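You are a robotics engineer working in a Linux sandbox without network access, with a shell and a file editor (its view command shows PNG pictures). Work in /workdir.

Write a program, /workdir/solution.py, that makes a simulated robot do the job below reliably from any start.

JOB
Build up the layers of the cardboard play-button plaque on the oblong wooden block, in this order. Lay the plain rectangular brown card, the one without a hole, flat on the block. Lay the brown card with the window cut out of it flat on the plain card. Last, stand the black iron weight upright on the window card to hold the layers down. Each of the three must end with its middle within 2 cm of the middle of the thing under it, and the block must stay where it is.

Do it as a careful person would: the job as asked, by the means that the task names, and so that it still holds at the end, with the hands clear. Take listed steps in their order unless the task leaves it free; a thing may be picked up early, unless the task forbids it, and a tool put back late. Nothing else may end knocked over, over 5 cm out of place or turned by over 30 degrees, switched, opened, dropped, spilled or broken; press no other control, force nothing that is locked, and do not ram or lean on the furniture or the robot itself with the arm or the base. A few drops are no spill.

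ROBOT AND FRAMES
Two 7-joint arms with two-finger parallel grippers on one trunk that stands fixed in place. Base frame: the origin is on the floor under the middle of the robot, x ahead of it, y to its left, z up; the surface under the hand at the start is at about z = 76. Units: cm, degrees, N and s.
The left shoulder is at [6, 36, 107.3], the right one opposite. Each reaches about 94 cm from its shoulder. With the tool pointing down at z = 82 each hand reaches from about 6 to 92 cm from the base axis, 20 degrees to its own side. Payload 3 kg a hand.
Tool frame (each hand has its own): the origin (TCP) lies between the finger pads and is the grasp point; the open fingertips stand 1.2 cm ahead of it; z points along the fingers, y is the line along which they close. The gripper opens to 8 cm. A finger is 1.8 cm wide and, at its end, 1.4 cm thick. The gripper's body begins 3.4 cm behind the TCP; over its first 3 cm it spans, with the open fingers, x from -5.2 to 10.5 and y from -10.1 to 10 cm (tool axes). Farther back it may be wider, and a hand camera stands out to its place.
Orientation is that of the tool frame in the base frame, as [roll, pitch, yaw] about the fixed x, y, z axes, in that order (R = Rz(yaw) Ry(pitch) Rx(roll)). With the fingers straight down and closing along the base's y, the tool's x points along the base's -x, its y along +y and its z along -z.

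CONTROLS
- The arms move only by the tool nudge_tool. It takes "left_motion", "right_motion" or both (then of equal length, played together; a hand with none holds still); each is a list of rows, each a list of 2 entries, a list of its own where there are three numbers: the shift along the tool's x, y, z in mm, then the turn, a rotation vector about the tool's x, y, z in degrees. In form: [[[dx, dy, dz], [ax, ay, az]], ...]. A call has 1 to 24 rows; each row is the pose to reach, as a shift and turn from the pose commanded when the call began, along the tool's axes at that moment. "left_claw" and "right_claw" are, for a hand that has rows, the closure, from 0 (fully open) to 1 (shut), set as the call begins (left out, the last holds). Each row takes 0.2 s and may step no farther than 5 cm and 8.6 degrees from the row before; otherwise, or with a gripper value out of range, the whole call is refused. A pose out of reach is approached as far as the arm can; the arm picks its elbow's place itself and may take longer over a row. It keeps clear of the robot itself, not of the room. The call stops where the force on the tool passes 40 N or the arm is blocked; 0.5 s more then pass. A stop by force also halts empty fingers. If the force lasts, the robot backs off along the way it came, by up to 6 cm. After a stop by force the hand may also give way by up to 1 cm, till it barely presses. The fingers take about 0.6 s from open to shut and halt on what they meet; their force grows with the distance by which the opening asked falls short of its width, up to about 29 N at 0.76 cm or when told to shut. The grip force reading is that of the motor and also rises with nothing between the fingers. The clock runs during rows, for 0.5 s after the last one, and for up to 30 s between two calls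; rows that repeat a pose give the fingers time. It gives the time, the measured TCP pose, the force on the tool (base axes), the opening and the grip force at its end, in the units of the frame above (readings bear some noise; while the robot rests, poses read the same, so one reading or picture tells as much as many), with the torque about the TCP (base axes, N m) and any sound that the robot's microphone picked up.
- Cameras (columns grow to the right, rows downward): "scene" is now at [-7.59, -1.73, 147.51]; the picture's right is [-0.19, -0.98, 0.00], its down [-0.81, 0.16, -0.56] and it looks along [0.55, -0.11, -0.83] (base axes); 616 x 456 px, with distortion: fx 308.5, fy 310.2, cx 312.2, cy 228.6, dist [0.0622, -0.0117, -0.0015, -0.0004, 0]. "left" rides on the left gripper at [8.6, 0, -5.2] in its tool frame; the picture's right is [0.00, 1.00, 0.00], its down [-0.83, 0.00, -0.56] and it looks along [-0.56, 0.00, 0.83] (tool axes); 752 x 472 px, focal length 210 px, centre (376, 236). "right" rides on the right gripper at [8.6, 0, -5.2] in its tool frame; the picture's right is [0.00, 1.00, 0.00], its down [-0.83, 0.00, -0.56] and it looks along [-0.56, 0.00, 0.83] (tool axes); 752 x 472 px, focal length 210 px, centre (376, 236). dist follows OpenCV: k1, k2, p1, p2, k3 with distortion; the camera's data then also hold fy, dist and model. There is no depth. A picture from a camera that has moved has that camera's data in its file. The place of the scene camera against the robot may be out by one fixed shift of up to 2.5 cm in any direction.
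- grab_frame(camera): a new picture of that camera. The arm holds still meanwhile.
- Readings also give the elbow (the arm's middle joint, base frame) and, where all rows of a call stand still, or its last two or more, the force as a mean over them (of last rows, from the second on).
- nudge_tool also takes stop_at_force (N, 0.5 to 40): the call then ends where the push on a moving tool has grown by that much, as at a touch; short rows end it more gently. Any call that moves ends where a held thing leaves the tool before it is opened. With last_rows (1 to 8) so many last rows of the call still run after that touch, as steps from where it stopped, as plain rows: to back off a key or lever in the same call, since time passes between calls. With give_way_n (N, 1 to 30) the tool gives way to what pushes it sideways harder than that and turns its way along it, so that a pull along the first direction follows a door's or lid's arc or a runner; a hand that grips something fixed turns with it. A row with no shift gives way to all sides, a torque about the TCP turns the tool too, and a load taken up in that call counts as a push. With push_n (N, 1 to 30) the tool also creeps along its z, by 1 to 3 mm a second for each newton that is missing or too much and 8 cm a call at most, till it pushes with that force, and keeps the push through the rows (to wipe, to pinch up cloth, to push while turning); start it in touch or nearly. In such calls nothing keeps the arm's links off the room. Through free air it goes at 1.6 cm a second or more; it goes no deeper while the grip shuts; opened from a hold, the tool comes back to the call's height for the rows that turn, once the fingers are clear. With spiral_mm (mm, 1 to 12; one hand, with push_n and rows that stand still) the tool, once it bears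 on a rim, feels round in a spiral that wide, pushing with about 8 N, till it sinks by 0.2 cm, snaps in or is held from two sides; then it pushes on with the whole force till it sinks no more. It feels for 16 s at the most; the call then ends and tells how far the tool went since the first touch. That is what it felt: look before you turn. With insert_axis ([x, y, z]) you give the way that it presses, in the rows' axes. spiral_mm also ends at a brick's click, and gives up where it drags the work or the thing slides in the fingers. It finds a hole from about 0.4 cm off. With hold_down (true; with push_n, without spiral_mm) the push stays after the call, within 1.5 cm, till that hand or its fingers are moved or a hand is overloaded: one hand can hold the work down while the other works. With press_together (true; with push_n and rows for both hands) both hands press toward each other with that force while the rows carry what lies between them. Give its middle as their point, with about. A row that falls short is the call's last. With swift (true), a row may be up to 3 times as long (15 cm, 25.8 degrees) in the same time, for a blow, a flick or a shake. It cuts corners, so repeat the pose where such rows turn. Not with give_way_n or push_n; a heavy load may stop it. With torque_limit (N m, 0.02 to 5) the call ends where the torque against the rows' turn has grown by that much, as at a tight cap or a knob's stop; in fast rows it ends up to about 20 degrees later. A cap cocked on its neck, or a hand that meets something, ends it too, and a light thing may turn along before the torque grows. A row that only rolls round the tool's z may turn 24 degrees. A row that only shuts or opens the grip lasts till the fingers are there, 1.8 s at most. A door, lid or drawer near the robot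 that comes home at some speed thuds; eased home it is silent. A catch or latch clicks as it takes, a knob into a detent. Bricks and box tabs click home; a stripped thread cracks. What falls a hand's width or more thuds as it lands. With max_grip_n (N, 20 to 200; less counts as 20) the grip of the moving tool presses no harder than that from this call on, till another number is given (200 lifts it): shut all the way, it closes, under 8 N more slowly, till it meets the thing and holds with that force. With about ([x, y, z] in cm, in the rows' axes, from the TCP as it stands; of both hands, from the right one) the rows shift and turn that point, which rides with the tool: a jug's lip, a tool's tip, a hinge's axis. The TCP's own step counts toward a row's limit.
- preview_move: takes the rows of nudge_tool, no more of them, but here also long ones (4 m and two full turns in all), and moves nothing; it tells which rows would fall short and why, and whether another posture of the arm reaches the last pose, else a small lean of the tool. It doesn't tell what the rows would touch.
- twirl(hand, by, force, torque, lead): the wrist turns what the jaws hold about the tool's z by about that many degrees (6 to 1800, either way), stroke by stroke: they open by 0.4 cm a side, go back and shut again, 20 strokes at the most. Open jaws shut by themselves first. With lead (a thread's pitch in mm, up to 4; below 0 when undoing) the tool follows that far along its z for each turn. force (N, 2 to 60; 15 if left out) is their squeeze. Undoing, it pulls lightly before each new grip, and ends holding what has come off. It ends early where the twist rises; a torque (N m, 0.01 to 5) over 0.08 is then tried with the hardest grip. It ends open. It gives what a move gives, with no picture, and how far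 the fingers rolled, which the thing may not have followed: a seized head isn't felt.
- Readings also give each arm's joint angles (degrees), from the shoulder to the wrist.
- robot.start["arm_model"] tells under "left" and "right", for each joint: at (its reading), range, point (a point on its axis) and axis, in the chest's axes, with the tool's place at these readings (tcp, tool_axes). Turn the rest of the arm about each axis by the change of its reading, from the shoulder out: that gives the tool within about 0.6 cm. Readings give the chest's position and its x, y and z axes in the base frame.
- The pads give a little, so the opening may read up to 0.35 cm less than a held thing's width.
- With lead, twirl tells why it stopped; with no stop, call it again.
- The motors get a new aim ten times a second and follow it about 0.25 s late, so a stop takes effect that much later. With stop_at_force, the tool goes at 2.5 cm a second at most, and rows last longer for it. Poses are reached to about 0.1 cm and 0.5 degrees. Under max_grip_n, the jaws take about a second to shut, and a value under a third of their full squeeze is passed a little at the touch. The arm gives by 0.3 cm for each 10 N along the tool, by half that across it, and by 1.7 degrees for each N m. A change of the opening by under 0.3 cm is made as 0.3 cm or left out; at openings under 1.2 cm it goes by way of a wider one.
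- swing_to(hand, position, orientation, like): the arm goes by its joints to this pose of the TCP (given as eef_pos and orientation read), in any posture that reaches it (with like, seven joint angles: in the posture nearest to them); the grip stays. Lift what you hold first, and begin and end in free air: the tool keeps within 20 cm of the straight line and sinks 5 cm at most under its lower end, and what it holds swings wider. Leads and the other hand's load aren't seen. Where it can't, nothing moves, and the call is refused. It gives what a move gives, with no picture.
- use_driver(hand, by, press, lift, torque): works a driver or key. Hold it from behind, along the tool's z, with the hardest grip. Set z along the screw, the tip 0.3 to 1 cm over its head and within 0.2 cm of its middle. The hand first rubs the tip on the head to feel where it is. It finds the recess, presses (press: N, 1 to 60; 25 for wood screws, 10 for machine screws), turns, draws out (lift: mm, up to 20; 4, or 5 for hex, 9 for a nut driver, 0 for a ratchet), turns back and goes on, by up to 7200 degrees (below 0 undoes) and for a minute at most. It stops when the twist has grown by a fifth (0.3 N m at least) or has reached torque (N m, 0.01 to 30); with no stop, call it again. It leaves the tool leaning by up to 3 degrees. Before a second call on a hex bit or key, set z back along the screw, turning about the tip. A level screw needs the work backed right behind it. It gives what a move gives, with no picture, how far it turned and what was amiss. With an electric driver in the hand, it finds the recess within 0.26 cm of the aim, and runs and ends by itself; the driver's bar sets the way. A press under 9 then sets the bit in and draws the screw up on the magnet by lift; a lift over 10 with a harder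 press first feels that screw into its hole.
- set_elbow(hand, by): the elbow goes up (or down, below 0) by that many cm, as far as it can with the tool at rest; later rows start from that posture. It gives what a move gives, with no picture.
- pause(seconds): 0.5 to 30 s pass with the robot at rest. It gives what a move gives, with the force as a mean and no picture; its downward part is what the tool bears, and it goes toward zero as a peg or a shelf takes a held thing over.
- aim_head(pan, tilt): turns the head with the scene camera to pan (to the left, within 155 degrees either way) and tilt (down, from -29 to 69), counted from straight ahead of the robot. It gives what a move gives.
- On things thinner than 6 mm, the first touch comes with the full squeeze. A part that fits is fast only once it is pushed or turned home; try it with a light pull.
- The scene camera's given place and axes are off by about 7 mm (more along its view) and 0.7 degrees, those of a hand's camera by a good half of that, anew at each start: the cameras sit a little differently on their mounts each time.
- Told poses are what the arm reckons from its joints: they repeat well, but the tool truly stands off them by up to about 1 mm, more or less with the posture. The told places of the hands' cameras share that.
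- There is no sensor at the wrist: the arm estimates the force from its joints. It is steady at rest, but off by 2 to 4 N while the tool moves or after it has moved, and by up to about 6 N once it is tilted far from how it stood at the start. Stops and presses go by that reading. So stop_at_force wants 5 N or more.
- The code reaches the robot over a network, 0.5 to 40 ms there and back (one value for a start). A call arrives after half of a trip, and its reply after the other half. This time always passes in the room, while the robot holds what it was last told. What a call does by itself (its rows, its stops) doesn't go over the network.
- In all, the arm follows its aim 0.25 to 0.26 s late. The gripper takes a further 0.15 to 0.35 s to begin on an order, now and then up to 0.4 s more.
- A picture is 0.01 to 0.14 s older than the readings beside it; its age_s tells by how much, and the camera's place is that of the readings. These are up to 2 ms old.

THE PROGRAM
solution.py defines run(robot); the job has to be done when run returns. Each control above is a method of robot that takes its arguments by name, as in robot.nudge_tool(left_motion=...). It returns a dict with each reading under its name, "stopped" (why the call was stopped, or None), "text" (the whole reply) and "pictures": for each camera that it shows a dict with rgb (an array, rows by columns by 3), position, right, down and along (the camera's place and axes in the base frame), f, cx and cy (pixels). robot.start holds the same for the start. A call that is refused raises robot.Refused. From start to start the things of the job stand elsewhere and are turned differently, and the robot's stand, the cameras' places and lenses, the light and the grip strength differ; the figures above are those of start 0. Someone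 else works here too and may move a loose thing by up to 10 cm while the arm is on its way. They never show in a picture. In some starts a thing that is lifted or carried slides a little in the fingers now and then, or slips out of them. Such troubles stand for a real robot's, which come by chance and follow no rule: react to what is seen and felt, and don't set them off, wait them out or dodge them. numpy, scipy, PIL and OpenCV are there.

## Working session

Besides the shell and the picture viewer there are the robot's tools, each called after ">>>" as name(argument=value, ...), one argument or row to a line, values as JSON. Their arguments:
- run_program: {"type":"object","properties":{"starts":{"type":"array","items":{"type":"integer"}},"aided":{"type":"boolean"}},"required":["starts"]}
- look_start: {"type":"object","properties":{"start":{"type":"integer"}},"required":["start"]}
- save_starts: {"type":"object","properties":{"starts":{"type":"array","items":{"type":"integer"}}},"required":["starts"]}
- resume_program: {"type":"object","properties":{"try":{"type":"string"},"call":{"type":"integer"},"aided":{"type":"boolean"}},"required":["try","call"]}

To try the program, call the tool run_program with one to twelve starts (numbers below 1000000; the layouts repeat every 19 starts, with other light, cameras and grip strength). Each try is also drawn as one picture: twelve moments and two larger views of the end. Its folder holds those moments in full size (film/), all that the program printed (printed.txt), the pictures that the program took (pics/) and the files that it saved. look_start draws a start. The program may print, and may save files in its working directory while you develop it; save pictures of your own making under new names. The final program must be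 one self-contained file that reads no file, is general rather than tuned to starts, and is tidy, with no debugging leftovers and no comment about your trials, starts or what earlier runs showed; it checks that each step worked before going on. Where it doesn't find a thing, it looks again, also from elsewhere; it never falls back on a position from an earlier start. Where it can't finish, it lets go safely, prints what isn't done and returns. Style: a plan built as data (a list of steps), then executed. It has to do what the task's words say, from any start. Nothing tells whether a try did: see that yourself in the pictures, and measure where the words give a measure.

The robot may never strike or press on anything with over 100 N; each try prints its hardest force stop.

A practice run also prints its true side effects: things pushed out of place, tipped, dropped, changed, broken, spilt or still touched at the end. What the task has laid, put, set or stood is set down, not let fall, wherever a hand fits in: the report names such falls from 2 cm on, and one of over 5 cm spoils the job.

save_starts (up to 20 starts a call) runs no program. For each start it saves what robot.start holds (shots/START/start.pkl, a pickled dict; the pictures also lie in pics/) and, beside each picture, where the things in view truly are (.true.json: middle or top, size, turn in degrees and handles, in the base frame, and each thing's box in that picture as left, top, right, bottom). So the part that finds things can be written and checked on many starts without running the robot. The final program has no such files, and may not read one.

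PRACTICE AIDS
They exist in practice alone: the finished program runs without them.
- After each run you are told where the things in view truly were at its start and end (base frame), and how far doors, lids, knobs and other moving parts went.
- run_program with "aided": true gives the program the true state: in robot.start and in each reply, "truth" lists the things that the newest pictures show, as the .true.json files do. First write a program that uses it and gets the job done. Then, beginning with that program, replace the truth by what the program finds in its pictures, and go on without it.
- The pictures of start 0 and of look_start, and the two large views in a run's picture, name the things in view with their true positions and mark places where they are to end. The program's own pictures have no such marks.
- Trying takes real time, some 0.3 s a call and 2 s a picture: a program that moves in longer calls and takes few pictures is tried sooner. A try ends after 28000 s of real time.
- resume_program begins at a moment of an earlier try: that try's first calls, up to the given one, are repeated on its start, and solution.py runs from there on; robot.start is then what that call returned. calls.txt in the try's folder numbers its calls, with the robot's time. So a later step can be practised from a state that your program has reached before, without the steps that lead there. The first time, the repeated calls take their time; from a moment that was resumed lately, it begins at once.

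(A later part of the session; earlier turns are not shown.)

View /workdir/pics/a.png

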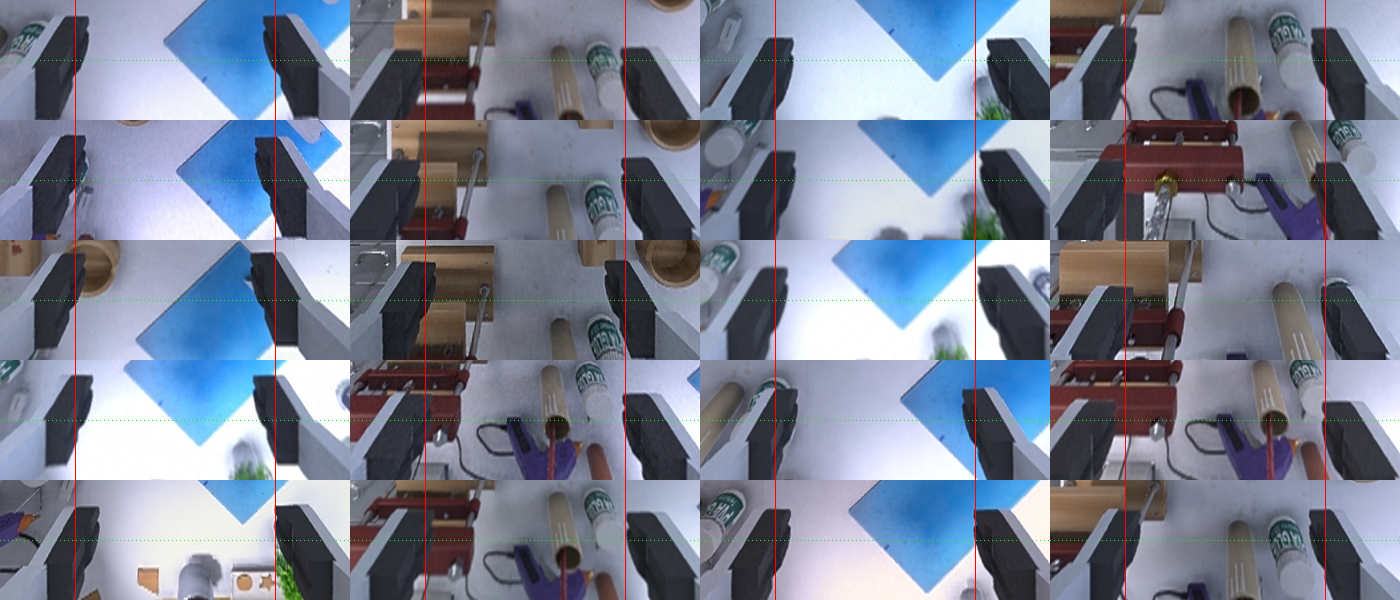

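View /workdir/pics/b.png

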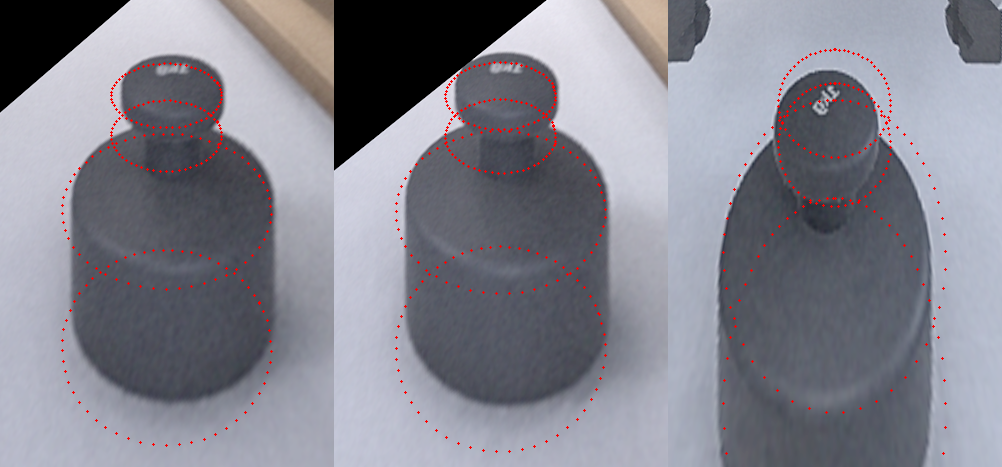

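>>> save_starts(
  starts=[19,20,21,22,23,24,25,26,27,28,29,30,31,32,33,34,35,36,37],
)

```text
shots/19: start.pkl, pics/000_scene.true.json, pics/000_right.true.json, pics/000_left.true.json
shots/20: start.pkl, pics/000_scene.true.json, pics/000_right.true.json, pics/000_left.true.json
shots/21: start.pkl, pics/000_scene.true.json, pics/000_right.true.json, pics/000_left.true.json
shots/22: start.pkl, pics/000_scene.true.json, pics/000_right.true.json, pics/000_left.true.json
shots/23: start.pkl, pics/000_scene.true.json, pics/000_right.true.json, pics/000_left.true.json
shots/24: start.pkl, pics/000_scene.true.json, pics/000_right.true.json, pics/000_left.true.json
shots/25: start.pkl, pics/000_scene.true.json, pics/000_right.true.json, pics/000_left.true.json
shots/26: start.pkl, pics/000_scene.true.json, pics/000_right.true.json, pics/000_left.true.json
shots/27: start.pkl, pics/000_scene.true.json, pics/000_right.true.json, pics/000_left.true.json
shots/28: start.pkl, pics/000_scene.true.json, pics/000_right.true.json, pics/000_left.true.json
shots/29: start.pkl, pics/000_scene.true.json, pics/000_right.true.json, pics/000_left.true.json
shots/30: start.pkl, pics/000_scene.true.json, pics/000_right.true.json, pics/000_left.true.json
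shots/31: start.pkl, pics/000_scene.true.json, pics/000_right.true.json, pics/000_left.true.json
shots/32: start.pkl, pics/000_scene.true.json, pics/000_right.true.json, pics/000_left.true.json
shots/33: start.pkl, pics/000_scene.true.json, pics/000_right.true.json, pics/000_left.true.json
shots/34: start.pkl, pics/000_scene.true.json, pics/000_right.true.json, pics/000_left.true.json
shots/35: start.pkl, pics/000_scene.true.json, pics/000_right.true.json, pics/000_left.true.json
shots/36: start.pkl, pics/000_scene.true.json, pics/000_right.true.json, pics/000_left.true.json
shots/37: start.pkl, pics/000_scene.true.json, pics/000_right.true.json, pics/000_left.true.json
```

```bash
cd /workdir; cat > dev/cols.py <<'E'
import pickle,numpy as np,cv2,json
rows=[];tiles=[]
for s in range(38):
    d=pickle.load(open(f'shots/{s}/start.pkl','rb'))
    for h in ['left','right','scene']:
        c=d['pictures'][h]; th={t['name']:t for t in json.load(open(f'shots/{s}/pics/000_{h}.true.json'))['things'] if 'centre' in t}
        im=cv2.GaussianBlur(c['rgb'].astype('f4'),(0,0),1)
        def col(P):
            W=np.array(P)-c['position']; z=W@c['along']; u=c['cx']+c['f']*(W@c['right'])/z; v=c['cy']+c['f']*(W@c['down'])/z
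            if not(2<u<im.shape[1]-2 and 2<v<(285 if h!='scene' else 450)): return None
            return im[int(v),int(u)]
        for n,off in [('cardboard blank',(0,0,.2)),('window card',(4.2,-1,.2)),('wooden plinth',(-4,0,1.5)),('iron weight',(0,0,-1))]:
            if n in th:
                a=col(np.add(th[n]['centre'],off)); p=np.array(th['wooden plinth']['centre'] if 'wooden plinth' in th else th[n]['centre'])
                t=[col([th[n]['centre'][0]+dx,th[n]['centre'][1]+dy,76]) for dx,dy in [(0,8),(0,-8),(3,9),(3,-9),(-3,9),(-3,-9)]]; t=[x for x in t if x is not None]
                if a is not None and len(t)>2:
                    t=np.median(t,0); l=np.log((a+4)/(t+4)); rows.append((n,h=='scene',l[0]-l[2],l[0]-l[1],l[1],np.log(t[0]/t[2]),t[1]))
        if h!='scene' and s in(0,4,5,9,21,30) : tiles.append(cv2.resize(c['rgb'][270:410,200:330,::-1],None,fx=2,fy=2,interpolation=cv2.INTER_CUBIC))
for n in ['cardboard blank','window card','wooden plinth','iron weight']:
    a=np.array([r[2:] for r in rows if r[0]==n and not r[1]]); print(n,len(a),'[R/B R/G bright | table R/B, G]'); print(np.percentile(a,[2,15,50,85,98],axis=0).T.round(2).tolist())
cv2.imwrite('pics/a.png',np.vstack([np.hstack(tiles[:6]),np.hstack(tiles[6:])]))
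E
python3 dev/cols.py
```

```text
cardboard blank 55 [R/B R/G bright | table R/B, G]
[[0.82, 0.87, 0.91, 0.94, 0.97], [0.3, 0.33, 0.34, 0.35, 0.36], [-0.7, -0.67, -0.65, -0.6, -0.45], [-0.29, -0.24, -0.19, -0.14, -0.1], [115.84, 137.19, 155.54, 173.44, 189.49]]
window card 71 [R/B R/G bright | table R/B, G]
[[0.67, 0.7, 0.73, 0.75, 0.76], [0.28, 0.3, 0.3, 0.31, 0.33], [-0.55, -0.54, -0.52, -0.49, -0.46], [-0.29, -0.23, -0.19, -0.15, -0.11], [130.86, 143.39, 156.88, 167.89, 183.72]]
wooden plinth 76 [R/B R/G bright | table R/B, G]
[[0.39, 0.46, 0.49, 0.53, 0.56], [0.15, 0.18, 0.2, 0.24, 0.29], [-0.49, -0.36, -0.25, -0.17, -0.09], [-0.28, -0.21, -0.16, -0.12, -0.07], [105.86, 122.63, 136.35, 146.39, 156.55]]
iron weight 53 [R/B R/G bright | table R/B, G]
[[-0.24, -0.1, -0.07, -0.04, -0.03], [-0.1, -0.04, -0.03, -0.01, 0.01], [-1.61, -1.31, -1.21, -1.05, -0.94], [-0.27, -0.22, -0.16, -0.1, 0.02], [110.98, 136.45, 151.91, 171.47, 188.66]]
```

View /workdir/pics/a.png

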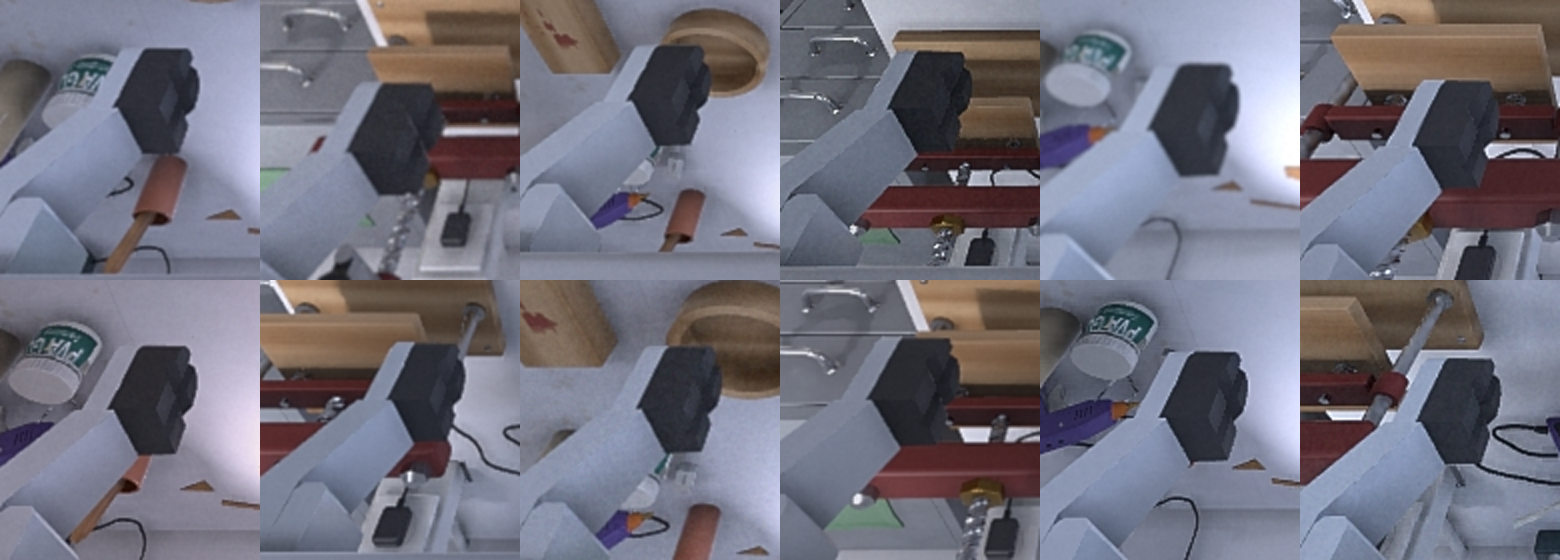

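```bash
cd /workdir; cat > dev/win.py <<'E'
import json,numpy as np,cv2,glob,pickle
f='runs/002_start0/pics/008_right'
c=json.load(open(f+'.json')); im=cv2.imread(f+'.png')
Y,X=np.meshgrid(np.arange(26,14,-0.02),np.arange(61,47,-0.02)); W=np.stack([X,Y,0*X+76.3],-1)-c['position']
d=W@c['along']; u=c['cx']-.5+c['f']*(W@c['right'])/d; v=c['cy']-.5+c['f']*(W@c['down'])/d
o=cv2.remap(im,u.astype('f4'),v.astype('f4'),cv2.INTER_CUBIC).astype('f4')
m=(np.log((o[...,2]+4)/(o[...,0]+4))>0.15).astype('u1')
cs,h=cv2.findContours(m,cv2.RETR_CCOMP,cv2.CHAIN_APPROX_NONE); cs=sorted(cs,key=cv2.contourArea)[::-1]
r=cv2.minAreaRect(cs[0]); print(r[1][0]*.02,r[1][1]*.02,r[2]); k=10.8/max(r[1])
p=cv2.approxPolyDP(cs[1],10,True)[:,0]; print([(round(-(q[1]-r[0][1])*k,2),round(-(q[0]-r[0][0])*k,2)) for q in p.astype(float).tolist()])
# pads: brightest value over the pictures of one run
for run,h in [('002_start0','right'),('004_start4','right'),('004_start4','left')]:
    fs=sorted(glob.glob(f'runs/{run}/pics/*{h}.png'))[:4 if h=='right' else 3]
    mx=np.max([cv2.imread(x).max(2) for x in fs],0)
    for t in (80,90,100):
        n,l,st,ce=cv2.connectedComponentsWithStats((mx<t).astype('u1')); print(run,h,t,[(int(s[4]),q.round(1).tolist()) for s,q in zip(st[1:],ce[1:]) if s[4]>500])
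# spread of the pads over starts
out=[]
for s in range(38):
    c=pickle.load(open(f'shots/{s}/start.pkl','rb'))['pictures']['left']; g=c['rgb'].max(2); ref=np.median(g[440:470,300:450])
    m=cv2.morphologyEx((g<85).astype('u1'),cv2.MORPH_OPEN,np.ones((7,7)))
    n,l,st,ce=cv2.connectedComponentsWithStats(m); b=[(q[0],q[1],a[4],np.median(g[l==i+1])) for i,(a,q) in enumerate(zip(st[1:],ce[1:])) if 900<a[4]<2400 and 280<q[1]<390 and 60<abs(q[0]-376)<140]
    if len(b)==2: b.sort(); out.append([(b[0][0]+b[1][0])/2,(b[0][1]+b[1][1])/2,b[1][0]-b[0][0],b[1][1]-b[0][1],b[0][2],b[0][3]])
out=np.array(out); print(len(out),out.mean(0).round(1),out.std(0).round(1),out.min(0).round(1),out.max(0).round(1))
E
python3 dev/win.py
```

```text
11.130733642578125 7.299097290039063 89.454345703125
[(1.73, 2.23), (1.54, 1.2), (-0.75, -2.41), (-3.82, -2.43), (-3.66, 2.34)]
002_start0 right 80 [(1766, [477.8, 337.5]), (1831, [268.6, 338.4])]
002_start0 right 90 [(1793, [477.7, 337.3]), (1870, [268.7, 338.5])]
002_start0 right 100 [(1817, [477.8, 337.4]), (1902, [268.7, 338.7])]
004_start4 right 80 [(1466, [466.2, 318.8]), (1516, [276.1, 319.7])]
004_start4 right 90 [(1471, [466.1, 318.8]), (1519, [276.1, 319.6])]
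004_start4 right 100 [(1483, [466.2, 318.9]), (1526, [276.1, 319.6])]
004_start4 left 80 [(4082, [293.2, 20.0]), (1463, [275.9, 316.3]), (1353, [464.4, 315.7])]
004_start4 left 90 [(4745, [293.7, 21.6]), (1486, [275.8, 316.3]), (1373, [464.4, 315.7])]
004_start4 left 100 [(5606, [294.0, 23.7]), (1548, [276.6, 316.1]), (1392, [464.5, 315.7])]
37 [3.7810e+02 3.2760e+02 2.0110e+02 5.0000e-01 1.6475e+03 5.6200e+01] [  5.    7.4  10.3   1.5 208.3   5.7] [ 370.   315.1  184.2   -2.4 1182.    47. ] [ 388.5  347.5  227.5    5.4 2202.    74. ]
```

```bash
cd /workdir; cat > dev/p1.py <<'E'
"""Stacks the plain card, the window card and the iron weight on the wooden block.

Lengths are in cm, angles in degrees, places in the robot's base frame.
"""
from collections import namedtuple
from dataclasses import dataclass, replace

import cv2
import numpy as np
from scipy import ndimage
from scipy.spatial.transform import Rotation

# ---------------------------------------------------------------- the things

TABLE = 76.0
WORK_AREA = ((22.0, 88.0), (-56.0, 56.0))       # x and y range in which things are looked for


def box(xs, ys, zs):
    return np.array([(x, y, z) for x in xs for y in ys for z in zs], float)


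def turned(*rings):
    """Points on level circles, each given as (radius, height)."""
    angles = np.radians(np.arange(0, 360, 10))
    return np.array([(r * np.cos(a), r * np.sin(a), z) for r, z in rings for a in angles])


@dataclass(frozen=True, eq=False)
class Thing:
    name: str
    length: float
    width: float
    height: float
    parts: tuple                # convex point sets about the middle of the foot, x along the length
    period: int                 # the turn after which it looks the same, 0 if it is round
    tint: float = None          # log of red over blue against the table, None if it is black
    window: np.ndarray = None


def slab(name, length, width, height, tint, window=None):
    body = box((-length / 2, length / 2), (-width / 2, width / 2), (0, height))
    if window is None:
        return Thing(name, length, width, height, (body,), 180, tint)
    corners = np.array([(x, y, height / 2) for x, y in window])
    return Thing(name, length, width, height, (body,), 360, tint, corners)


BLOCK = slab('wooden block', 13.0, 7.0, 3.0, 0.49)
PLAIN = slab('plain card', 10.8, 7.5, 0.3, 0.91)
WINDOW = slab('window card', 10.8, 7.1, 0.3, 0.73,
              window=((1.9, 2.3), (-0.7, -2.4), (-3.8, -2.4), (-3.7, 2.35)))
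WEIGHT = Thing('iron weight', 6.2, 6.2, 7.2,
               (turned((2.95, 0), (3.1, 0.3), (3.1, 3.9), (1.0, 4.7)),
                turned((0.9, 4.6), (0.9, 6.0)),
                turned((1.3, 5.9), (1.6, 6.2), (1.6, 6.9), (1.3, 7.2))), 0)
THINGS = (BLOCK, PLAIN, WINDOW, WEIGHT)


@dataclass(frozen=True)
class Place:
    """Where the middle of a thing's foot is, how it is turned and how well a picture bears that out."""
    x: float
    y: float
    z: float = TABLE
    yaw: float = 0.0
    score: float = 0.0

    @property
    def xy(self):
        return np.array([self.x, self.y])

    def apart(self, other):
        return float(np.linalg.norm(self.xy - other.xy))

    def put(self, points):
        return points @ spin(self.yaw).T + (self.x, self.y, self.z)


def spin(yaw):
    c, s = np.cos(np.radians(yaw)), np.sin(np.radians(yaw))
    return np.array([[c, -s, 0], [s, c, 0], [0, 0, 1]])


def wrap(angle, period=360):
    return (angle + period / 2) % period - period / 2


def ramp(value, zero, one):
    return np.clip((value - zero) / (one - zero), 0, 1).astype(np.float32)


def plane(xs, ys, z):
    """A level grid of points, with x down the rows and y along the columns."""
    x, y = np.meshgrid(xs, ys, indexing='ij')
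    return np.stack([x, y, np.full_like(x, z)], axis=-1)


def fill_hull(image, pixels, value):
    corners = np.round(np.clip(pixels, -2e4, 2e4) * 16).astype(np.int32)
    cv2.fillConvexPoly(image, cv2.convexHull(corners), value, shift=4)


# ---------------------------------------------------------------- seeing

SURE = 0.55     # a score from which a match counts


class View:
    """A picture with its camera, and its colours measured against the bare table."""

    def __init__(self, picture, shift=0.0, hidden=()):
        self.picture = picture
        self.eye = np.asarray(picture['position'], float) + shift
        self.axes = np.array([picture['right'], picture['down'], picture['along']], float)
        self.known = np.ones(picture['rgb'].shape[:2], np.float32)
        for part in hidden:
            fill_hull(self.known, self.pixels(part), 0)
        light = np.log(cv2.GaussianBlur(picture['rgb'].astype(np.float32), (0, 0), 0.7) + 4)
        spots = plane(np.arange(44, 76, 0.5), np.arange(-36, 36, 0.5), TABLE)
        seen = self.sample(self.known, spots) > 0.99
        table = self.sample(light, spots)[seen] if seen.sum() > 200 else light[self.known > 0]
        red, green, blue = np.moveaxis(light - np.median(table, axis=0), -1, 0)
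        self.tint = red - blue
        self.hue = red - green
        self.shade = np.maximum(np.maximum(red, green), blue)
        self.black = ramp(self.shade, -0.45, -0.75) * ramp(np.abs(self.tint), 0.5, 0.3)
        self.brown = ramp(self.tint, 0.2, 0.4) * ramp(self.hue, 0.02, 0.1)
        self.bare = ramp(np.abs(self.tint), 0.3, 0.2) * ramp(np.abs(self.hue), 0.16, 0.1) * ramp(self.shade, -0.7, -0.5)

    def pixels(self, points):
        cam = (points - self.eye) @ self.axes.T
        depth = np.maximum(cam[..., 2], 1e-2)
        x, y = np.clip(cam[..., 0] / depth, -50, 50), np.clip(cam[..., 1] / depth, -50, 50)
        if self.picture.get('dist') is not None:
            k1, k2, p1, p2, k3 = self.picture['dist']
            r2 = np.minimum(x * x + y * y, 3.5)
            gain = 1 + r2 * (k1 + r2 * (k2 + r2 * k3))
            x, y = (x * gain + 2 * p1 * x * y + p2 * (r2 + 2 * x * x),
                    y * gain + 2 * p2 * x * y + p1 * (r2 + 2 * y * y))
        return np.stack([self.picture['f'] * x + self.picture['cx'] - 0.5,
                         self.picture.get('fy', self.picture['f']) * y + self.picture['cy'] - 0.5], axis=-1)

    def sample(self, image, points):
        return cv2.remap(image, self.pixels(points).astype(np.float32), None, cv2.INTER_LINEAR)

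    def cast(self, points, level):
        """Where points appear on a level plane from this camera."""
        rays = points - self.eye
        return (self.eye + rays * (level - self.eye[2]) / np.minimum(rays[:, 2:], -0.5))[:, :2]

    def cue(self, thing, stacked):
        """How much each pixel looks like the thing, and whether the pixel tells anything."""
        if thing.tint is None:
            return self.black, self.known
        behind_black = cv2.morphologyEx(self.black, cv2.MORPH_OPEN, np.ones((9, 9), np.uint8))
        known = self.known * (behind_black < 0.5)
        if not stacked:
            return self.brown, known
        tint = cv2.GaussianBlur(self.tint, (0, 0), 1.0)
        like = self.brown * ramp(self.hue, 0.52, 0.44)
        if thing is PLAIN:
            return like * ramp(tint, 0.62, 0.78), known
        return like * ramp(tint, 0.54, 0.64) * ramp(tint, 0.87, 0.77), known


def match(view, thing, cue, guess, radius, yaws, cell, band):
    """The place near a guess at which the thing's outline fits the picture best."""
    level = guess.z + min(thing.height / 2, 2.5)
    places = [replace(guess, yaw=float(yaw)) for yaw in yaws]
    outlines = [[view.cast(p.put(part), level) - guess.xy for part in thing.parts] for p in places]
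    extent = min(max(np.abs(part).max() for outline in outlines for part in outline), 25.0)
    half, slack = int((extent + 2.5 * band) / cell) + 1, int(np.ceil(radius / cell))
    steps = np.arange(-half - slack, half + slack + 1) * cell
    grid = plane(guess.x + steps, guess.y + steps, level)
    known = view.sample(cue[1], grid)
    like = view.sample(cue[0], grid) * known

    def mean_under(kernel):
        kernel = kernel / max(kernel.sum(), 1e-6)
        share = cv2.matchTemplate(known, kernel, cv2.TM_CCORR)
        return cv2.matchTemplate(like, kernel, cv2.TM_CCORR) / np.maximum(share, 0.05), share

    best = replace(guess, score=-9.0)
    for place, outline in zip(places, outlines):
        mask = np.zeros((2 * half + 1,) * 2, np.float32)
        for part in outline:
            fill_hull(mask, part[:, ::-1] / cell + half, 1)
        core = mask.copy()
        if thing.window is not None:
            core[:] = 0
            fill_hull(core, (view.cast(place.put(thing.window), level) - guess.xy)[:, ::-1] / cell + half, 1)
            mask *= 1 - core
        soft = cv2.GaussianBlur(mask, (0, 0), band / cell)
        inside, share = mean_under(mask * (1 - soft))
        outside, _ = mean_under((1 - mask) * soft)
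        middle, _ = mean_under(core * cv2.GaussianBlur(core, (0, 0), 0.8 / cell) ** 4)
        wrong_middle = 1.5 * (1 - middle) if thing.window is None else 0.7 * middle
        score = inside - outside - wrong_middle - np.maximum(0.6 - share, 0) * 1.5
        i, j = np.unravel_index(np.argmax(score), score.shape)
        if score[i, j] > best.score:
            best = replace(place, x=guess.x + (i - slack) * cell, y=guess.y + (j - slack) * cell,
                           score=float(score[i, j]))
    return best


def yaws_about(thing, yaw, spread, step):
    return yaw + np.arange(-spread, spread + step / 2, step) if thing.period else [0.0]


def sharpen(view, thing, cue, place):
    """Refines a rough match, down to what the picture resolves."""
    pixel = np.linalg.norm(view.eye - (place.x, place.y, place.z)) / view.picture['f']
    band = float(np.clip(4 * pixel, 0.35, 0.8))
    place = match(view, thing, cue, place, 1.6, yaws_about(thing, place.yaw, 9, 3), 0.16, 0.7)
    place = match(view, thing, cue, place, 0.5, yaws_about(thing, place.yaw, 2.25, 0.75), band / 7, band)
    if thing.tint is None:
        return place
    rim = box(np.linspace(-0.42, 0.42, 9) * thing.length, (-0.41 * thing.width, 0.41 * thing.width), (thing.height,))
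    spots = place.put(rim)[None]
    tints = view.sample(view.tint, spots)[view.sample(cue[1], spots) > 0.5]
    off = abs(np.median(tints) - thing.tint) if tints.size else 1.0
    return replace(place, score=place.score - 2 * max(0.0, off - 0.14 - pixel / 2))


def find_near(view, thing, guess, radius, stacked=False, spread=None):
    """Looks for the thing within a radius of a guess, turned any way or by at most spread."""
    cue = view.cue(thing, stacked)
    yaws = yaws_about(thing, guess.yaw, thing.period / 2 if spread is None else spread, 10)
    return sharpen(view, thing, cue, match(view, thing, cue, guess, radius, yaws, 0.3, 0.9))


def find_anywhere(view, thing):
    """Looks for the thing all over the table; gives the likeliest places, best first."""
    cue = view.cue(thing, False)
    xs, ys = (np.arange(low, high + 0.1, 1.0) for low, high in WORK_AREA)
    cover = ndimage.uniform_filter(view.sample(cue[0] * cue[1], plane(xs, ys, TABLE + thing.height / 2)), 9)
    yaws = yaws_about(thing, 0, thing.period / 2, 15)
    rough = [match(view, thing, cue, Place(xs[i], ys[j]), 4.5, yaws, 0.45, 1.0)
             for i in range(4, len(xs), 8) for j in range(4, len(ys), 8)
             if cover[i - 4:i + 5, j - 4:j + 5].max() > 0.3]
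    distinct = []
    for place in sorted(rough, key=lambda p: -p.score):
        if all(place.apart(other) > 4 for other in distinct):
            distinct.append(place)
    return sorted((sharpen(view, thing, cue, p) for p in distinct[:3]), key=lambda p: -p.score)


# ---------------------------------------------------------------- the hand's own shape

OPEN = 8.0
TIP = 1.2                                       # the fingertips stand this far ahead of the TCP
PAD = np.array([0.1, 4.38, 0.1])                # the middle of an open finger's black pad, tool frame


def hand_parts(gap):
    """Generous convex covers of the fingers and the gripper's body, in the tool frame."""
    parts = [box((-3.0, 2.2), (-11, 11), (-3.2, -4.5))]
    for side in (-1, 1):
        inner = gap / 2
        tip = box((-1.1, 1.1), (side * (inner - 0.15), side * (inner + 1.5)), (TIP + 0.15, -1.0))
        root = box((-1.3, 1.3), (side * (inner - 0.15), side * (inner + 3.0)), (-3.4,))
        parts.append(np.vstack([tip, root]))
    return parts


def find_pads(brightness, expected):
    """The pixel middles of the two black finger pads, or None if they don't both stand out."""
    row, column = np.round(expected.mean(axis=0)[::-1]).astype(int)
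    patch = brightness[row - 60:row + 60, column - 170:column + 170]
    limit = 0.62 * np.percentile(patch, 3) + 0.38 * np.median(patch)
    dark = cv2.morphologyEx((brightness < limit).astype(np.uint8), cv2.MORPH_OPEN, np.ones((5, 5), np.uint8))
    _, _, stats, middles = cv2.connectedComponentsWithStats(dark)
    found = []
    for near in expected:
        fits = (np.linalg.norm(middles - near, axis=1) < 45) & (stats[:, 4] > 800) & (stats[:, 4] < 3000)
        if fits.sum() != 1:
            return None
        found.append((middles[fits][0], stats[fits][0][4]))
    (left, left_area), (right, right_area) = found
    alike = abs(np.log(left_area / right_area)) < 0.25 and abs(left[1] - right[1]) < 9
    return np.array([left, right]) if alike else None


def camera_shift(picture, brightness, position, axes):
    """How far a hand camera sits off its given place (tool frame), judged by the open pads."""
    camera = np.array([picture['right'], picture['down'], picture['along']], float)
    pads = (np.array([PAD * (1, -1, 1), PAD]) @ axes.T + position - picture['position']) @ camera.T
    centre = np.array([picture['cx'], picture['cy']]) - 0.5
    seen = find_pads(brightness, pads[:, :2] / pads[:, 2:] * picture['f'] + centre)
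    if seen is None:
        return None
    rays = np.c_[(seen - centre) / picture['f'], np.ones(2)]
    depth = 2 * PAD[1] / np.linalg.norm(rays[1] - rays[0])
    return axes.T @ camera.T @ (pads.mean(axis=0) - depth * rays.mean(axis=0))
E
cat > dev/t1.py <<'E'
import sys,pickle,json,time; sys.path.insert(0,'dev')
from p1 import *
N={BLOCK:'wooden plinth',PLAIN:'cardboard blank',WINDOW:'window card',WEIGHT:'iron weight'}
res={}; tiles=[]
for s in range(int(sys.argv[1]),int(sys.argv[2])):
    d=pickle.load(open(f'shots/{s}/start.pkl','rb'))
    th={t['name']:t for c in ['scene','left','right'] for t in json.load(open(f'shots/{s}/pics/000_{c}.true.json'))['things'] if 'centre' in t}
    for h in ['scene','left','right']:
        c=d['pictures'][h]
        if h=='scene': v=View(c)
        else:
            p=np.array(d[h+'_eef_pos']); R=Rotation.from_euler('xyz',d[h+'_orientation'],degrees=True).as_matrix()
            sh=camera_shift(c,c['rgb'].max(2),p,R)
            v=View(c,R@sh if sh is not None else 0,[q@R.T+p for q in hand_parts(8)])
            if h=='left' and len(tiles)<4: tiles.append((c['rgb'][230:,100:650,::-1]*(0.5+0.5*v.known[230:,100:650,None])).astype('u1'))
        for t in THINGS:
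            t0=time.time(); f=find_anywhere(v,t); g=Place(*th[N[t]]['centre'][:2])
            good=[q for q in f if q.apart(g)<3.5]; bad=[q for q in f if q.apart(g)>=3.5]
            res.setdefault((h=='scene',t.name),[]).append((good[0].score if good else -1,bad[0].score if bad else -1,good[0].apart(g) if good else np.nan,time.time()-t0))
            if bad and bad[0].score>0.45: print('false',s,h,t.name,bad[0],good[:1])
for k,a in res.items():
    a=np.array(a); print(k,'true',np.percentile(a[:,0],[0,10,25,50,90]).round(2),'false',np.percentile(a[:,1],[50,90,100]).round(2),'err',np.nanpercentile(a[:,2],[50,90,100]).round(2),'t',a[:,3].mean().round(2))
cv2.imwrite('pics/a.png',np.vstack([np.hstack(tiles[:2]),np.hstack(tiles[2:])]))
E
python3 dev/t1.py 0 19
```

```text
false 0 left wooden block Place(x=np.float64(79.57428571428571), y=np.float64(-44.808571428571426), z=76.0, yaw=-63.0, score=0.509676456451416) [Place(x=np.float64(64.1842857142857), y=np.float64(-4.861428571428571), z=76.0, yaw=0.75, score=0.542620062828064)]
false 3 left wooden block Place(x=np.float64(72.21428571428571), y=np.float64(-41.66428571428572), z=76.0, yaw=-68.25, score=0.46407443284988403) [Place(x=np.float64(59.059999999999995), y=np.float64(-5.1899999999999995), z=76.0, yaw=2.25, score=0.5813264846801758)]
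false 7 right wooden block Place(x=np.float64(44.73), y=np.float64(-16.051054458581834), z=76.0, yaw=-0.75, score=0.5052585601806641) [Place(x=np.float64(63.956920695435), y=np.float64(-9.879999999999999), z=76.0, yaw=0.0, score=0.6971880197525024)]
false 8 left wooden block Place(x=np.float64(69.10428571428572), y=np.float64(-40.40857142857143), z=76.0, yaw=-74.25, score=0.5932016372680664) [Place(x=np.float64(59.03), y=np.float64(-10.428571428571427), z=76.0, yaw=0.0, score=0.7845741510391235)]
false 10 right window card Place(x=np.float64(41.87), y=np.float64(6.99), z=76.0, yaw=0.0, score=0.5012722611427307) [Place(x=np.float64(53.83571428571429), y=np.float64(10.695714285714287), z=76.0, yaw=0.0, score=0.7719720005989075)]
false 12 right wooden block Place(x=np.float64(77.92), y=np.float64(-34.37571428571429), z=76.0, yaw=-90.0, score=0.5183944702148438) [Place(x=np.float64(68.92696665465368), y=np.float64(-5.066966654653687), z=76.0, yaw=2.25, score=0.5539946556091309)]
false 14 right wooden block Place(x=np.float64(78.38571428571429), y=np.float64(-40.879999999999995), z=76.0, yaw=-90.0, score=0.5225152373313904) [Place(x=np.float64(68.99000000000001), y=np.float64(-4.259126277093847), z=76.0, yaw=0.0, score=0.790543794631958)]
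false 18 right wooden block Place(x=np.float64(72.61999999999999), y=np.float64(-49.66571428571428), z=76.0, yaw=-90.0, score=0.45626309514045715) [Place(x=np.float64(64.07), y=np.float64(-15.02), z=76.0, yaw=2.25, score=0.593664824962616)]
(True, 'wooden block') true [0.38 0.44 0.48 0.55 0.63] false [0.33 0.34 0.36] err [1.78 3.11 3.37] t 1.52
(True, 'plain card') true [0.56 0.61 0.65 0.71 0.77] false [0.33 0.41 0.44] err [1.56 2.63 3.06] t 1.2
(True, 'window card') true [0.54 0.58 0.64 0.66 0.73] false [0.26 0.35 0.45] err [1.42 2.72 3.46] t 2.15
(True, 'iron weight') true [0.54 0.62 0.66 0.72 0.78] false [0.05 0.28 0.32] err [1.67 2.36 3.14] t 0.05
(False, 'wooden block') true [0.47 0.5  0.53 0.56 0.65] false [0.37 0.51 0.59] err [0.34 0.79 0.86] t 1.23
(False, 'plain card') true [-1.   -1.    0.61  0.7   0.8 ] false [0.27 0.34 0.41] err [0.38 0.81 2.89] t 0.96
(False, 'window card') true [-1.    0.64  0.71  0.75  0.79] false [0.18 0.31 0.5 ] err [0.33 0.91 1.77] t 1.69
(False, 'iron weight') true [-1.   -1.    0.45  0.65  0.78] false [-1.   -0.09  0.4 ] err [0.37 0.69 0.82] t 0.03
```

View /workdir/pics/a.png

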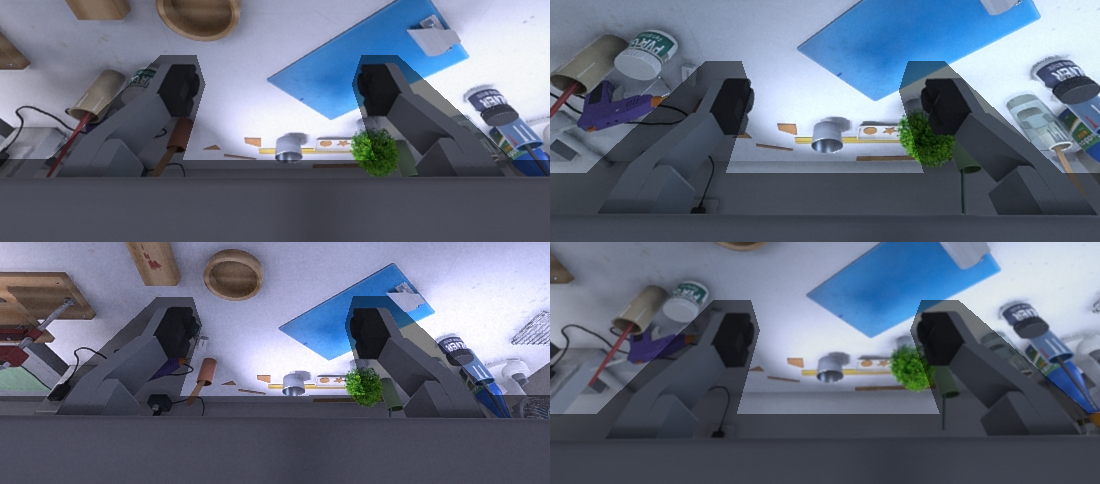

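```bash
cd /workdir; cat > dev/t2.py <<'E'
import sys,pickle,json,time; sys.path.insert(0,'dev')
from p1 import *
N={BLOCK:'wooden plinth',PLAIN:'cardboard blank',WINDOW:'window card',WEIGHT:'iron weight'}
rows=[]
for s,h in [(0,'right'),(12,'right'),(3,'scene')]:
    d=pickle.load(open(f'shots/{s}/start.pkl','rb'))
    th={t['name']:t for c in ['scene','left','right'] for t in json.load(open(f'shots/{s}/pics/000_{c}.true.json'))['things'] if 'centre' in t}
    c=d['pictures'][h]; v=View(c); row=[]
    for t in THINGS:
        f=find_near(v,t,Place(*th[N[t]]['centre'][:2]),3); lv=76+min(t.height/2,2.5)
        g=plane(f.x+np.arange(-10,10,.1),f.y+np.arange(-8,8,.1),lv); a=v.sample(c['rgb'][:,:,::-1].copy(),g); b=np.dstack([v.sample(v.cue(t,False)[0],g)*255]*3).astype('u1')
        for im in (a,b):
            for p in t.parts: cv2.polylines(im,[cv2.convexHull(((v.cast(f.put(p),lv)-f.xy+(10,8))[:,::-1]*10).astype('i4'))],True,(0,0,255))
        cv2.putText(a,'%.2f'%f.score,(2,14),0,.5,(0,0,255)); row+=[a,b]
    rows.append(np.hstack(row))
cv2.imwrite('pics/a.png',np.vstack(rows))
E
python3 dev/t2.py
```

```text
(no output)
```

View /workdir/pics/a.png

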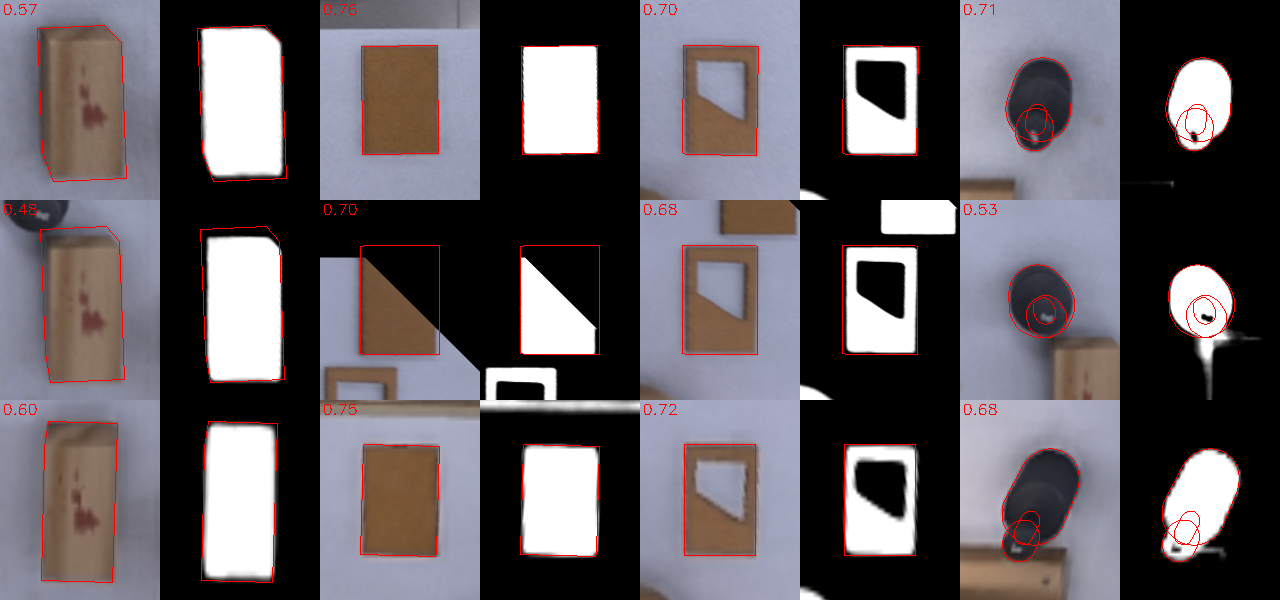

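```bash
cd /workdir; python3 - <<'E'
s=open('dev/p1.py').read()
a=s.index('def match(view'); b=s.index('# ---------------------------------------------------------------- the hand')
s=s[:a]+'''def outline_fit(view, thing, cue, guess, reach, yaws, cell, band, play=0.0, least_seen=0.6):
    """Slides the thing's outline over the picture, up to reach (x, y) from a guess.

    Gives the places at which it fits better than all around, best first. The outline is
    judged over a band to both sides, less a share of play right at the edge.
    """
    level = guess.z + min(thing.height / 2, 2.5)
    places = [replace(guess, yaw=float(yaw)) for yaw in yaws]
    far_ranging = max(reach) > 15

    def drawn(place, points):
        points = place.put(points)
        return ((points[:, :2] if far_ranging else view.cast(points, level)) - guess.xy)[:, ::-1] / cell

    extent = max(np.abs(drawn(place, part)).max() for place in places for part in thing.parts)
    half = int(min(extent, 25 / cell) + 2.5 * band / cell) + 1
    slack = np.ceil(np.array(reach) / cell).astype(int)
    grid = plane(*(middle + np.arange(-half - n, half + n + 1) * cell for middle, n in zip(guess.xy, slack)), level)
    known = view.sample(cue[1], grid)
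    like = view.sample(cue[0], grid) * known

    def painted(place, parts):
        mask = np.zeros((3 * (2 * half + 1),) * 2, np.float32)
        for part in parts:
            fill_hull(mask, 3 * (drawn(place, part) + half) + 1, 1)
        return cv2.resize(mask, (2 * half + 1,) * 2, interpolation=cv2.INTER_AREA)

    def mean_under(kernel):
        kernel = kernel / max(kernel.sum(), 1e-6)
        share = cv2.matchTemplate(known, kernel, cv2.TM_CCORR)
        return cv2.matchTemplate(like, kernel, cv2.TM_CCORR) / np.maximum(share, 0.03), share

    scores = []
    for place in places:
        core = mask = painted(place, thing.parts)
        if thing.window is not None:
            core = painted(place, [thing.window])
            mask = mask * (1 - core)
        soft = cv2.GaussianBlur(mask, (0, 0), band / cell)
        rim = cv2.GaussianBlur(mask, (0, 0), max(play / cell, 0.1))
        inside, share = mean_under(mask * (1 - soft) * (rim > 0.84 if play else 1).__mul__(np.float32(1)))
        outside, _ = mean_under((1 - mask) * soft * (rim < 0.16 if play else 1).__mul__(np.float32(1)))
        middle, middle_share = mean_under(core * cv2.GaussianBlur(core, (0, 0), 0.8 / cell) ** 4)
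        wrong_middle = 1.5 * (1 - middle) if thing.window is None else 0.7 * middle
        scores.append(inside - outside - wrong_middle * (middle_share > 0.1) - 1.5 * np.maximum(least_seen - share, 0))
    score, turn = np.max(scores, axis=0), np.argmax(scores, axis=0)
    peaks = np.argwhere(score >= ndimage.maximum_filter(score, int(8 / cell), mode='nearest'))
    peaks = sorted(peaks.tolist(), key=lambda p: -score[p[0], p[1]])[:4]
    return [replace(places[turn[i, j]], x=float(guess.x + (i - slack[0]) * cell),
                    y=float(guess.y + (j - slack[1]) * cell), score=float(score[i, j])) for i, j in peaks]


def yaws_about(thing, yaw, spread, step):
    return yaw + np.arange(-spread, spread + step / 2, step) if thing.period else [0.0]


def sharpen(view, thing, cue, place, least_seen=0.6):
    """Refines a rough match as far as the picture resolves, and scores it by outline and colour."""
    pixel = float(np.linalg.norm(view.eye - (place.x, place.y, place.z))) / view.picture['f']
    fine = float(np.clip(4 * pixel, 0.35, 0.8))
    for reach, spread, step, cell, band, play in ((2.4, 9, 3, 0.2, 0.7, 0), (0.5, 2.25, 0.75, fine / 7, fine, 0),
                                                  (0, 0, 1, 0.1, 0.8, 0.3)):
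        yaws = yaws_about(thing, place.yaw, spread, step)
        place = outline_fit(view, thing, cue, place, (reach, reach), yaws, cell, band, play, least_seen)[0]
    if thing.tint is None:
        return place
    rim = box(np.linspace(-0.44, 0.44, 11) * thing.length, (-0.41 * thing.width, 0.41 * thing.width), (thing.height,))
    spots = place.put(rim)[None]
    tints = view.sample(view.tint, spots)[view.sample(cue[1], spots) > 0.5]
    off = abs(float(np.median(tints)) - thing.tint) if tints.size else 0.0
    return replace(place, score=place.score - 2 * max(0.0, off - 0.12 - pixel / 3))


def find_near(view, thing, guess, radius, spread=None, stacked=False, least_seen=0.6):
    """Looks for the thing within a radius of a guess, turned any way or by at most spread."""
    cue = view.cue(thing, stacked)
    yaws = yaws_about(thing, guess.yaw, thing.period / 2 if spread is None else spread, 10)
    rough = outline_fit(view, thing, cue, guess, (radius, radius), yaws, 0.3, 0.9, least_seen=least_seen)
    return max((sharpen(view, thing, cue, p, least_seen) for p in rough[:2] if p.score >= rough[0].score - 0.2),
               key=lambda p: p.score)


def find_anywhere(view, thing):
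    """Looks for the thing all over the table and gives the places where it may be."""
    cue = view.cue(thing, False)
    middle, reach = Place(*np.mean(WORK_AREA, axis=1)), np.ptp(WORK_AREA, axis=1) / 2
    rough = outline_fit(view, thing, cue, middle, reach, yaws_about(thing, 0, thing.period / 2, 15), 0.45, 1.0)
    return [sharpen(view, thing, cue, p) for p in rough if p.score > 0.05]


def agree(views, thing):
    """The place on the table that the views bear out best together, or None. Hand views come first."""
    sightings = [(rank, p) for rank, view in enumerate(views) for p in find_anywhere(view, thing) if p.score > 0.5]
    best, best_support = None, 0.0
    for _, place in sightings:
        alike = {rank: p for rank, p in sorted(sightings, key=lambda s: s[1].score) if p.apart(place) < 5}
        support = sum(p.score - 0.5 for p in alike.values())
        if support > best_support:
            by_hand = [p for rank, p in alike.items() if views[rank].by_hand] or list(alike.values())
            best, best_support = max(by_hand, key=lambda p: p.score), support
    return best if best_support > 0.3 else None


'''+s[b:]
s=s.replace("""        rim = cv2.GaussianBlur(mask, (0, 0), max(play / cell, 0.1))
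        inside, share = mean_under(mask * (1 - soft) * (rim > 0.84 if play else 1).__mul__(np.float32(1)))
        outside, _ = mean_under((1 - mask) * soft * (rim < 0.16 if play else 1).__mul__(np.float32(1)))
""","""        firm = np.abs(cv2.GaussianBlur(mask, (0, 0), play / cell) - 0.5) > 0.34 if play else 1
        inside, share = mean_under(mask * (1 - soft) * firm)
        outside, _ = mean_under((1 - mask) * soft * firm)
""")
s=s.replace(" Hand views come first.","")
s=s.replace("""        self.known = np.ones(picture""","""        self.by_hand = len(hidden) > 0
        self.known = np.ones(picture""")
s=s.replace("""def slab(name, length, width, height, tint, window=None):
    body = box((-length / 2, length / 2), (-width / 2, width / 2), (0, height))
""","""def slab(name, length, width, height, tint, bevel=0.0, window=None):
    ends = np.array([-0.5, 0.5])
    body = np.vstack([box(ends * (length - 2 * bevel), ends * (width - 2 * bevel), (0, height)),
                      box(ends * (length - bevel), ends * (width - bevel), (bevel, height - bevel))])
""").replace("3.0, 0.49)","3.0, 0.49, bevel=0.25)")
s=s.replace("""        root = box((-1.3, 1.3), (side * (inner - 0.15), side * (inner + 3.0)), (-3.4,))""","""        root = box((-1.3, 1.3), (side * (inner + 0.3), side * (inner + 3.0)), (-3.4,))""")
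s=s.replace("box((-3.0, 2.2), (-11, 11), (-3.2, -4.5))","box((-3.0, 2.0), (-11, 11), (-3.3, -4.5))")
s=s.replace("SURE = 0.55","SURE = 0.7")
open('dev/p1.py','w').write(s)
t=open('dev/t1.py').read().replace("bad[0].score>0.45","bad[0].score>0.62").replace("f=find_anywhere(v,t)","f=sorted(find_anywhere(v,t),key=lambda p:-p.score)").replace("print('false',s,h,t.name,bad[0],good[:1])","print('false',s,h,t.name,np.round([bad[0].x,bad[0].y,bad[0].score],2),[round(q.score,2) for q in good[:1]])").replace("<3.5]","<4.2]").replace(">=3.5]",">=4.2]")
open('dev/t1.py','w').write(t)
E
python3 dev/t1.py 0 38
```

```text
false 1 right window card [ 32.9  -18.37   0.69] [1.0]
false 3 left window card [ 40.01 -13.05   0.62] [1.0]
false 3 right wooden block [ 38.89 -13.01   0.71] [1.0]
false 4 left iron weight [30.9  19.15  0.62] [0.91]
false 8 left wooden block [ 68.83 -39.8    0.65] [1.0]
false 9 left wooden block [ 74.55 -54.65   0.63] [1.0]
false 10 right window card [41.95  6.95  0.62] [0.98]
false 12 scene wooden block [45.51 23.49  0.67] [0.93]
false 12 right wooden block [ 77.71 -34.15   0.62] [0.99]
false 14 right wooden block [ 78.11 -41.06   0.74] [0.96]
false 23 right wooden block [ 82.86 -40.11   0.62] [0.99]
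false 25 right window card [36.1  14.74  0.68] [0.99]
false 29 right wooden block [ 72.51 -49.61   0.66] [0.99]
false 29 right window card [ 74.6  -41.4    0.62] [0.99]
false 31 scene wooden block [44.25 24.5   0.64] [0.86]
false 31 right wooden block [ 77.66 -33.9    0.64] [0.98]
false 32 left window card [43.05  0.65  0.65] [1.0]
false 33 scene wooden block [ 80.36 -36.04   0.62] [0.95]
false 37 scene wooden block [ 48.76 -27.05   0.69] [0.96]
(True, 'wooden block') true [0.76 0.85 0.89 0.93 0.96] false [0.47 0.61 0.69] err [1.69 3.19 3.36] t 0.4
(True, 'plain card') true [0.78 0.82 0.91 0.95 0.99] false [0.35 0.45 0.48] err [1.47 2.62 3.19] t 0.32
(True, 'window card') true [0.6  0.76 0.87 0.92 0.97] false [0.32 0.42 0.53] err [1.46 2.45 3.61] t 0.36
(True, 'iron weight') true [0.81 0.9  0.92 0.95 0.98] false [0.24 0.49 0.58] err [1.48 2.56 3.15] t 0.05
(False, 'wooden block') true [0.93 0.97 0.99 0.99 1.  ] false [0.49 0.6  0.74] err [0.32 0.66 1.33] t 0.41
(False, 'plain card') true [-1.   -1.    0.74  0.96  0.99] false [0.28 0.41 0.54] err [0.29 0.74 2.59] t 0.32
(False, 'window card') true [-1.    0.89  0.96  0.99  1.  ] false [0.36 0.53 0.69] err [0.28 0.89 2.01] t 0.38
(False, 'iron weight') true [-1.   -1.    0.38  0.92  0.95] false [-1.    0.42  0.62] err [0.45 0.87 1.36] t 0.04
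```

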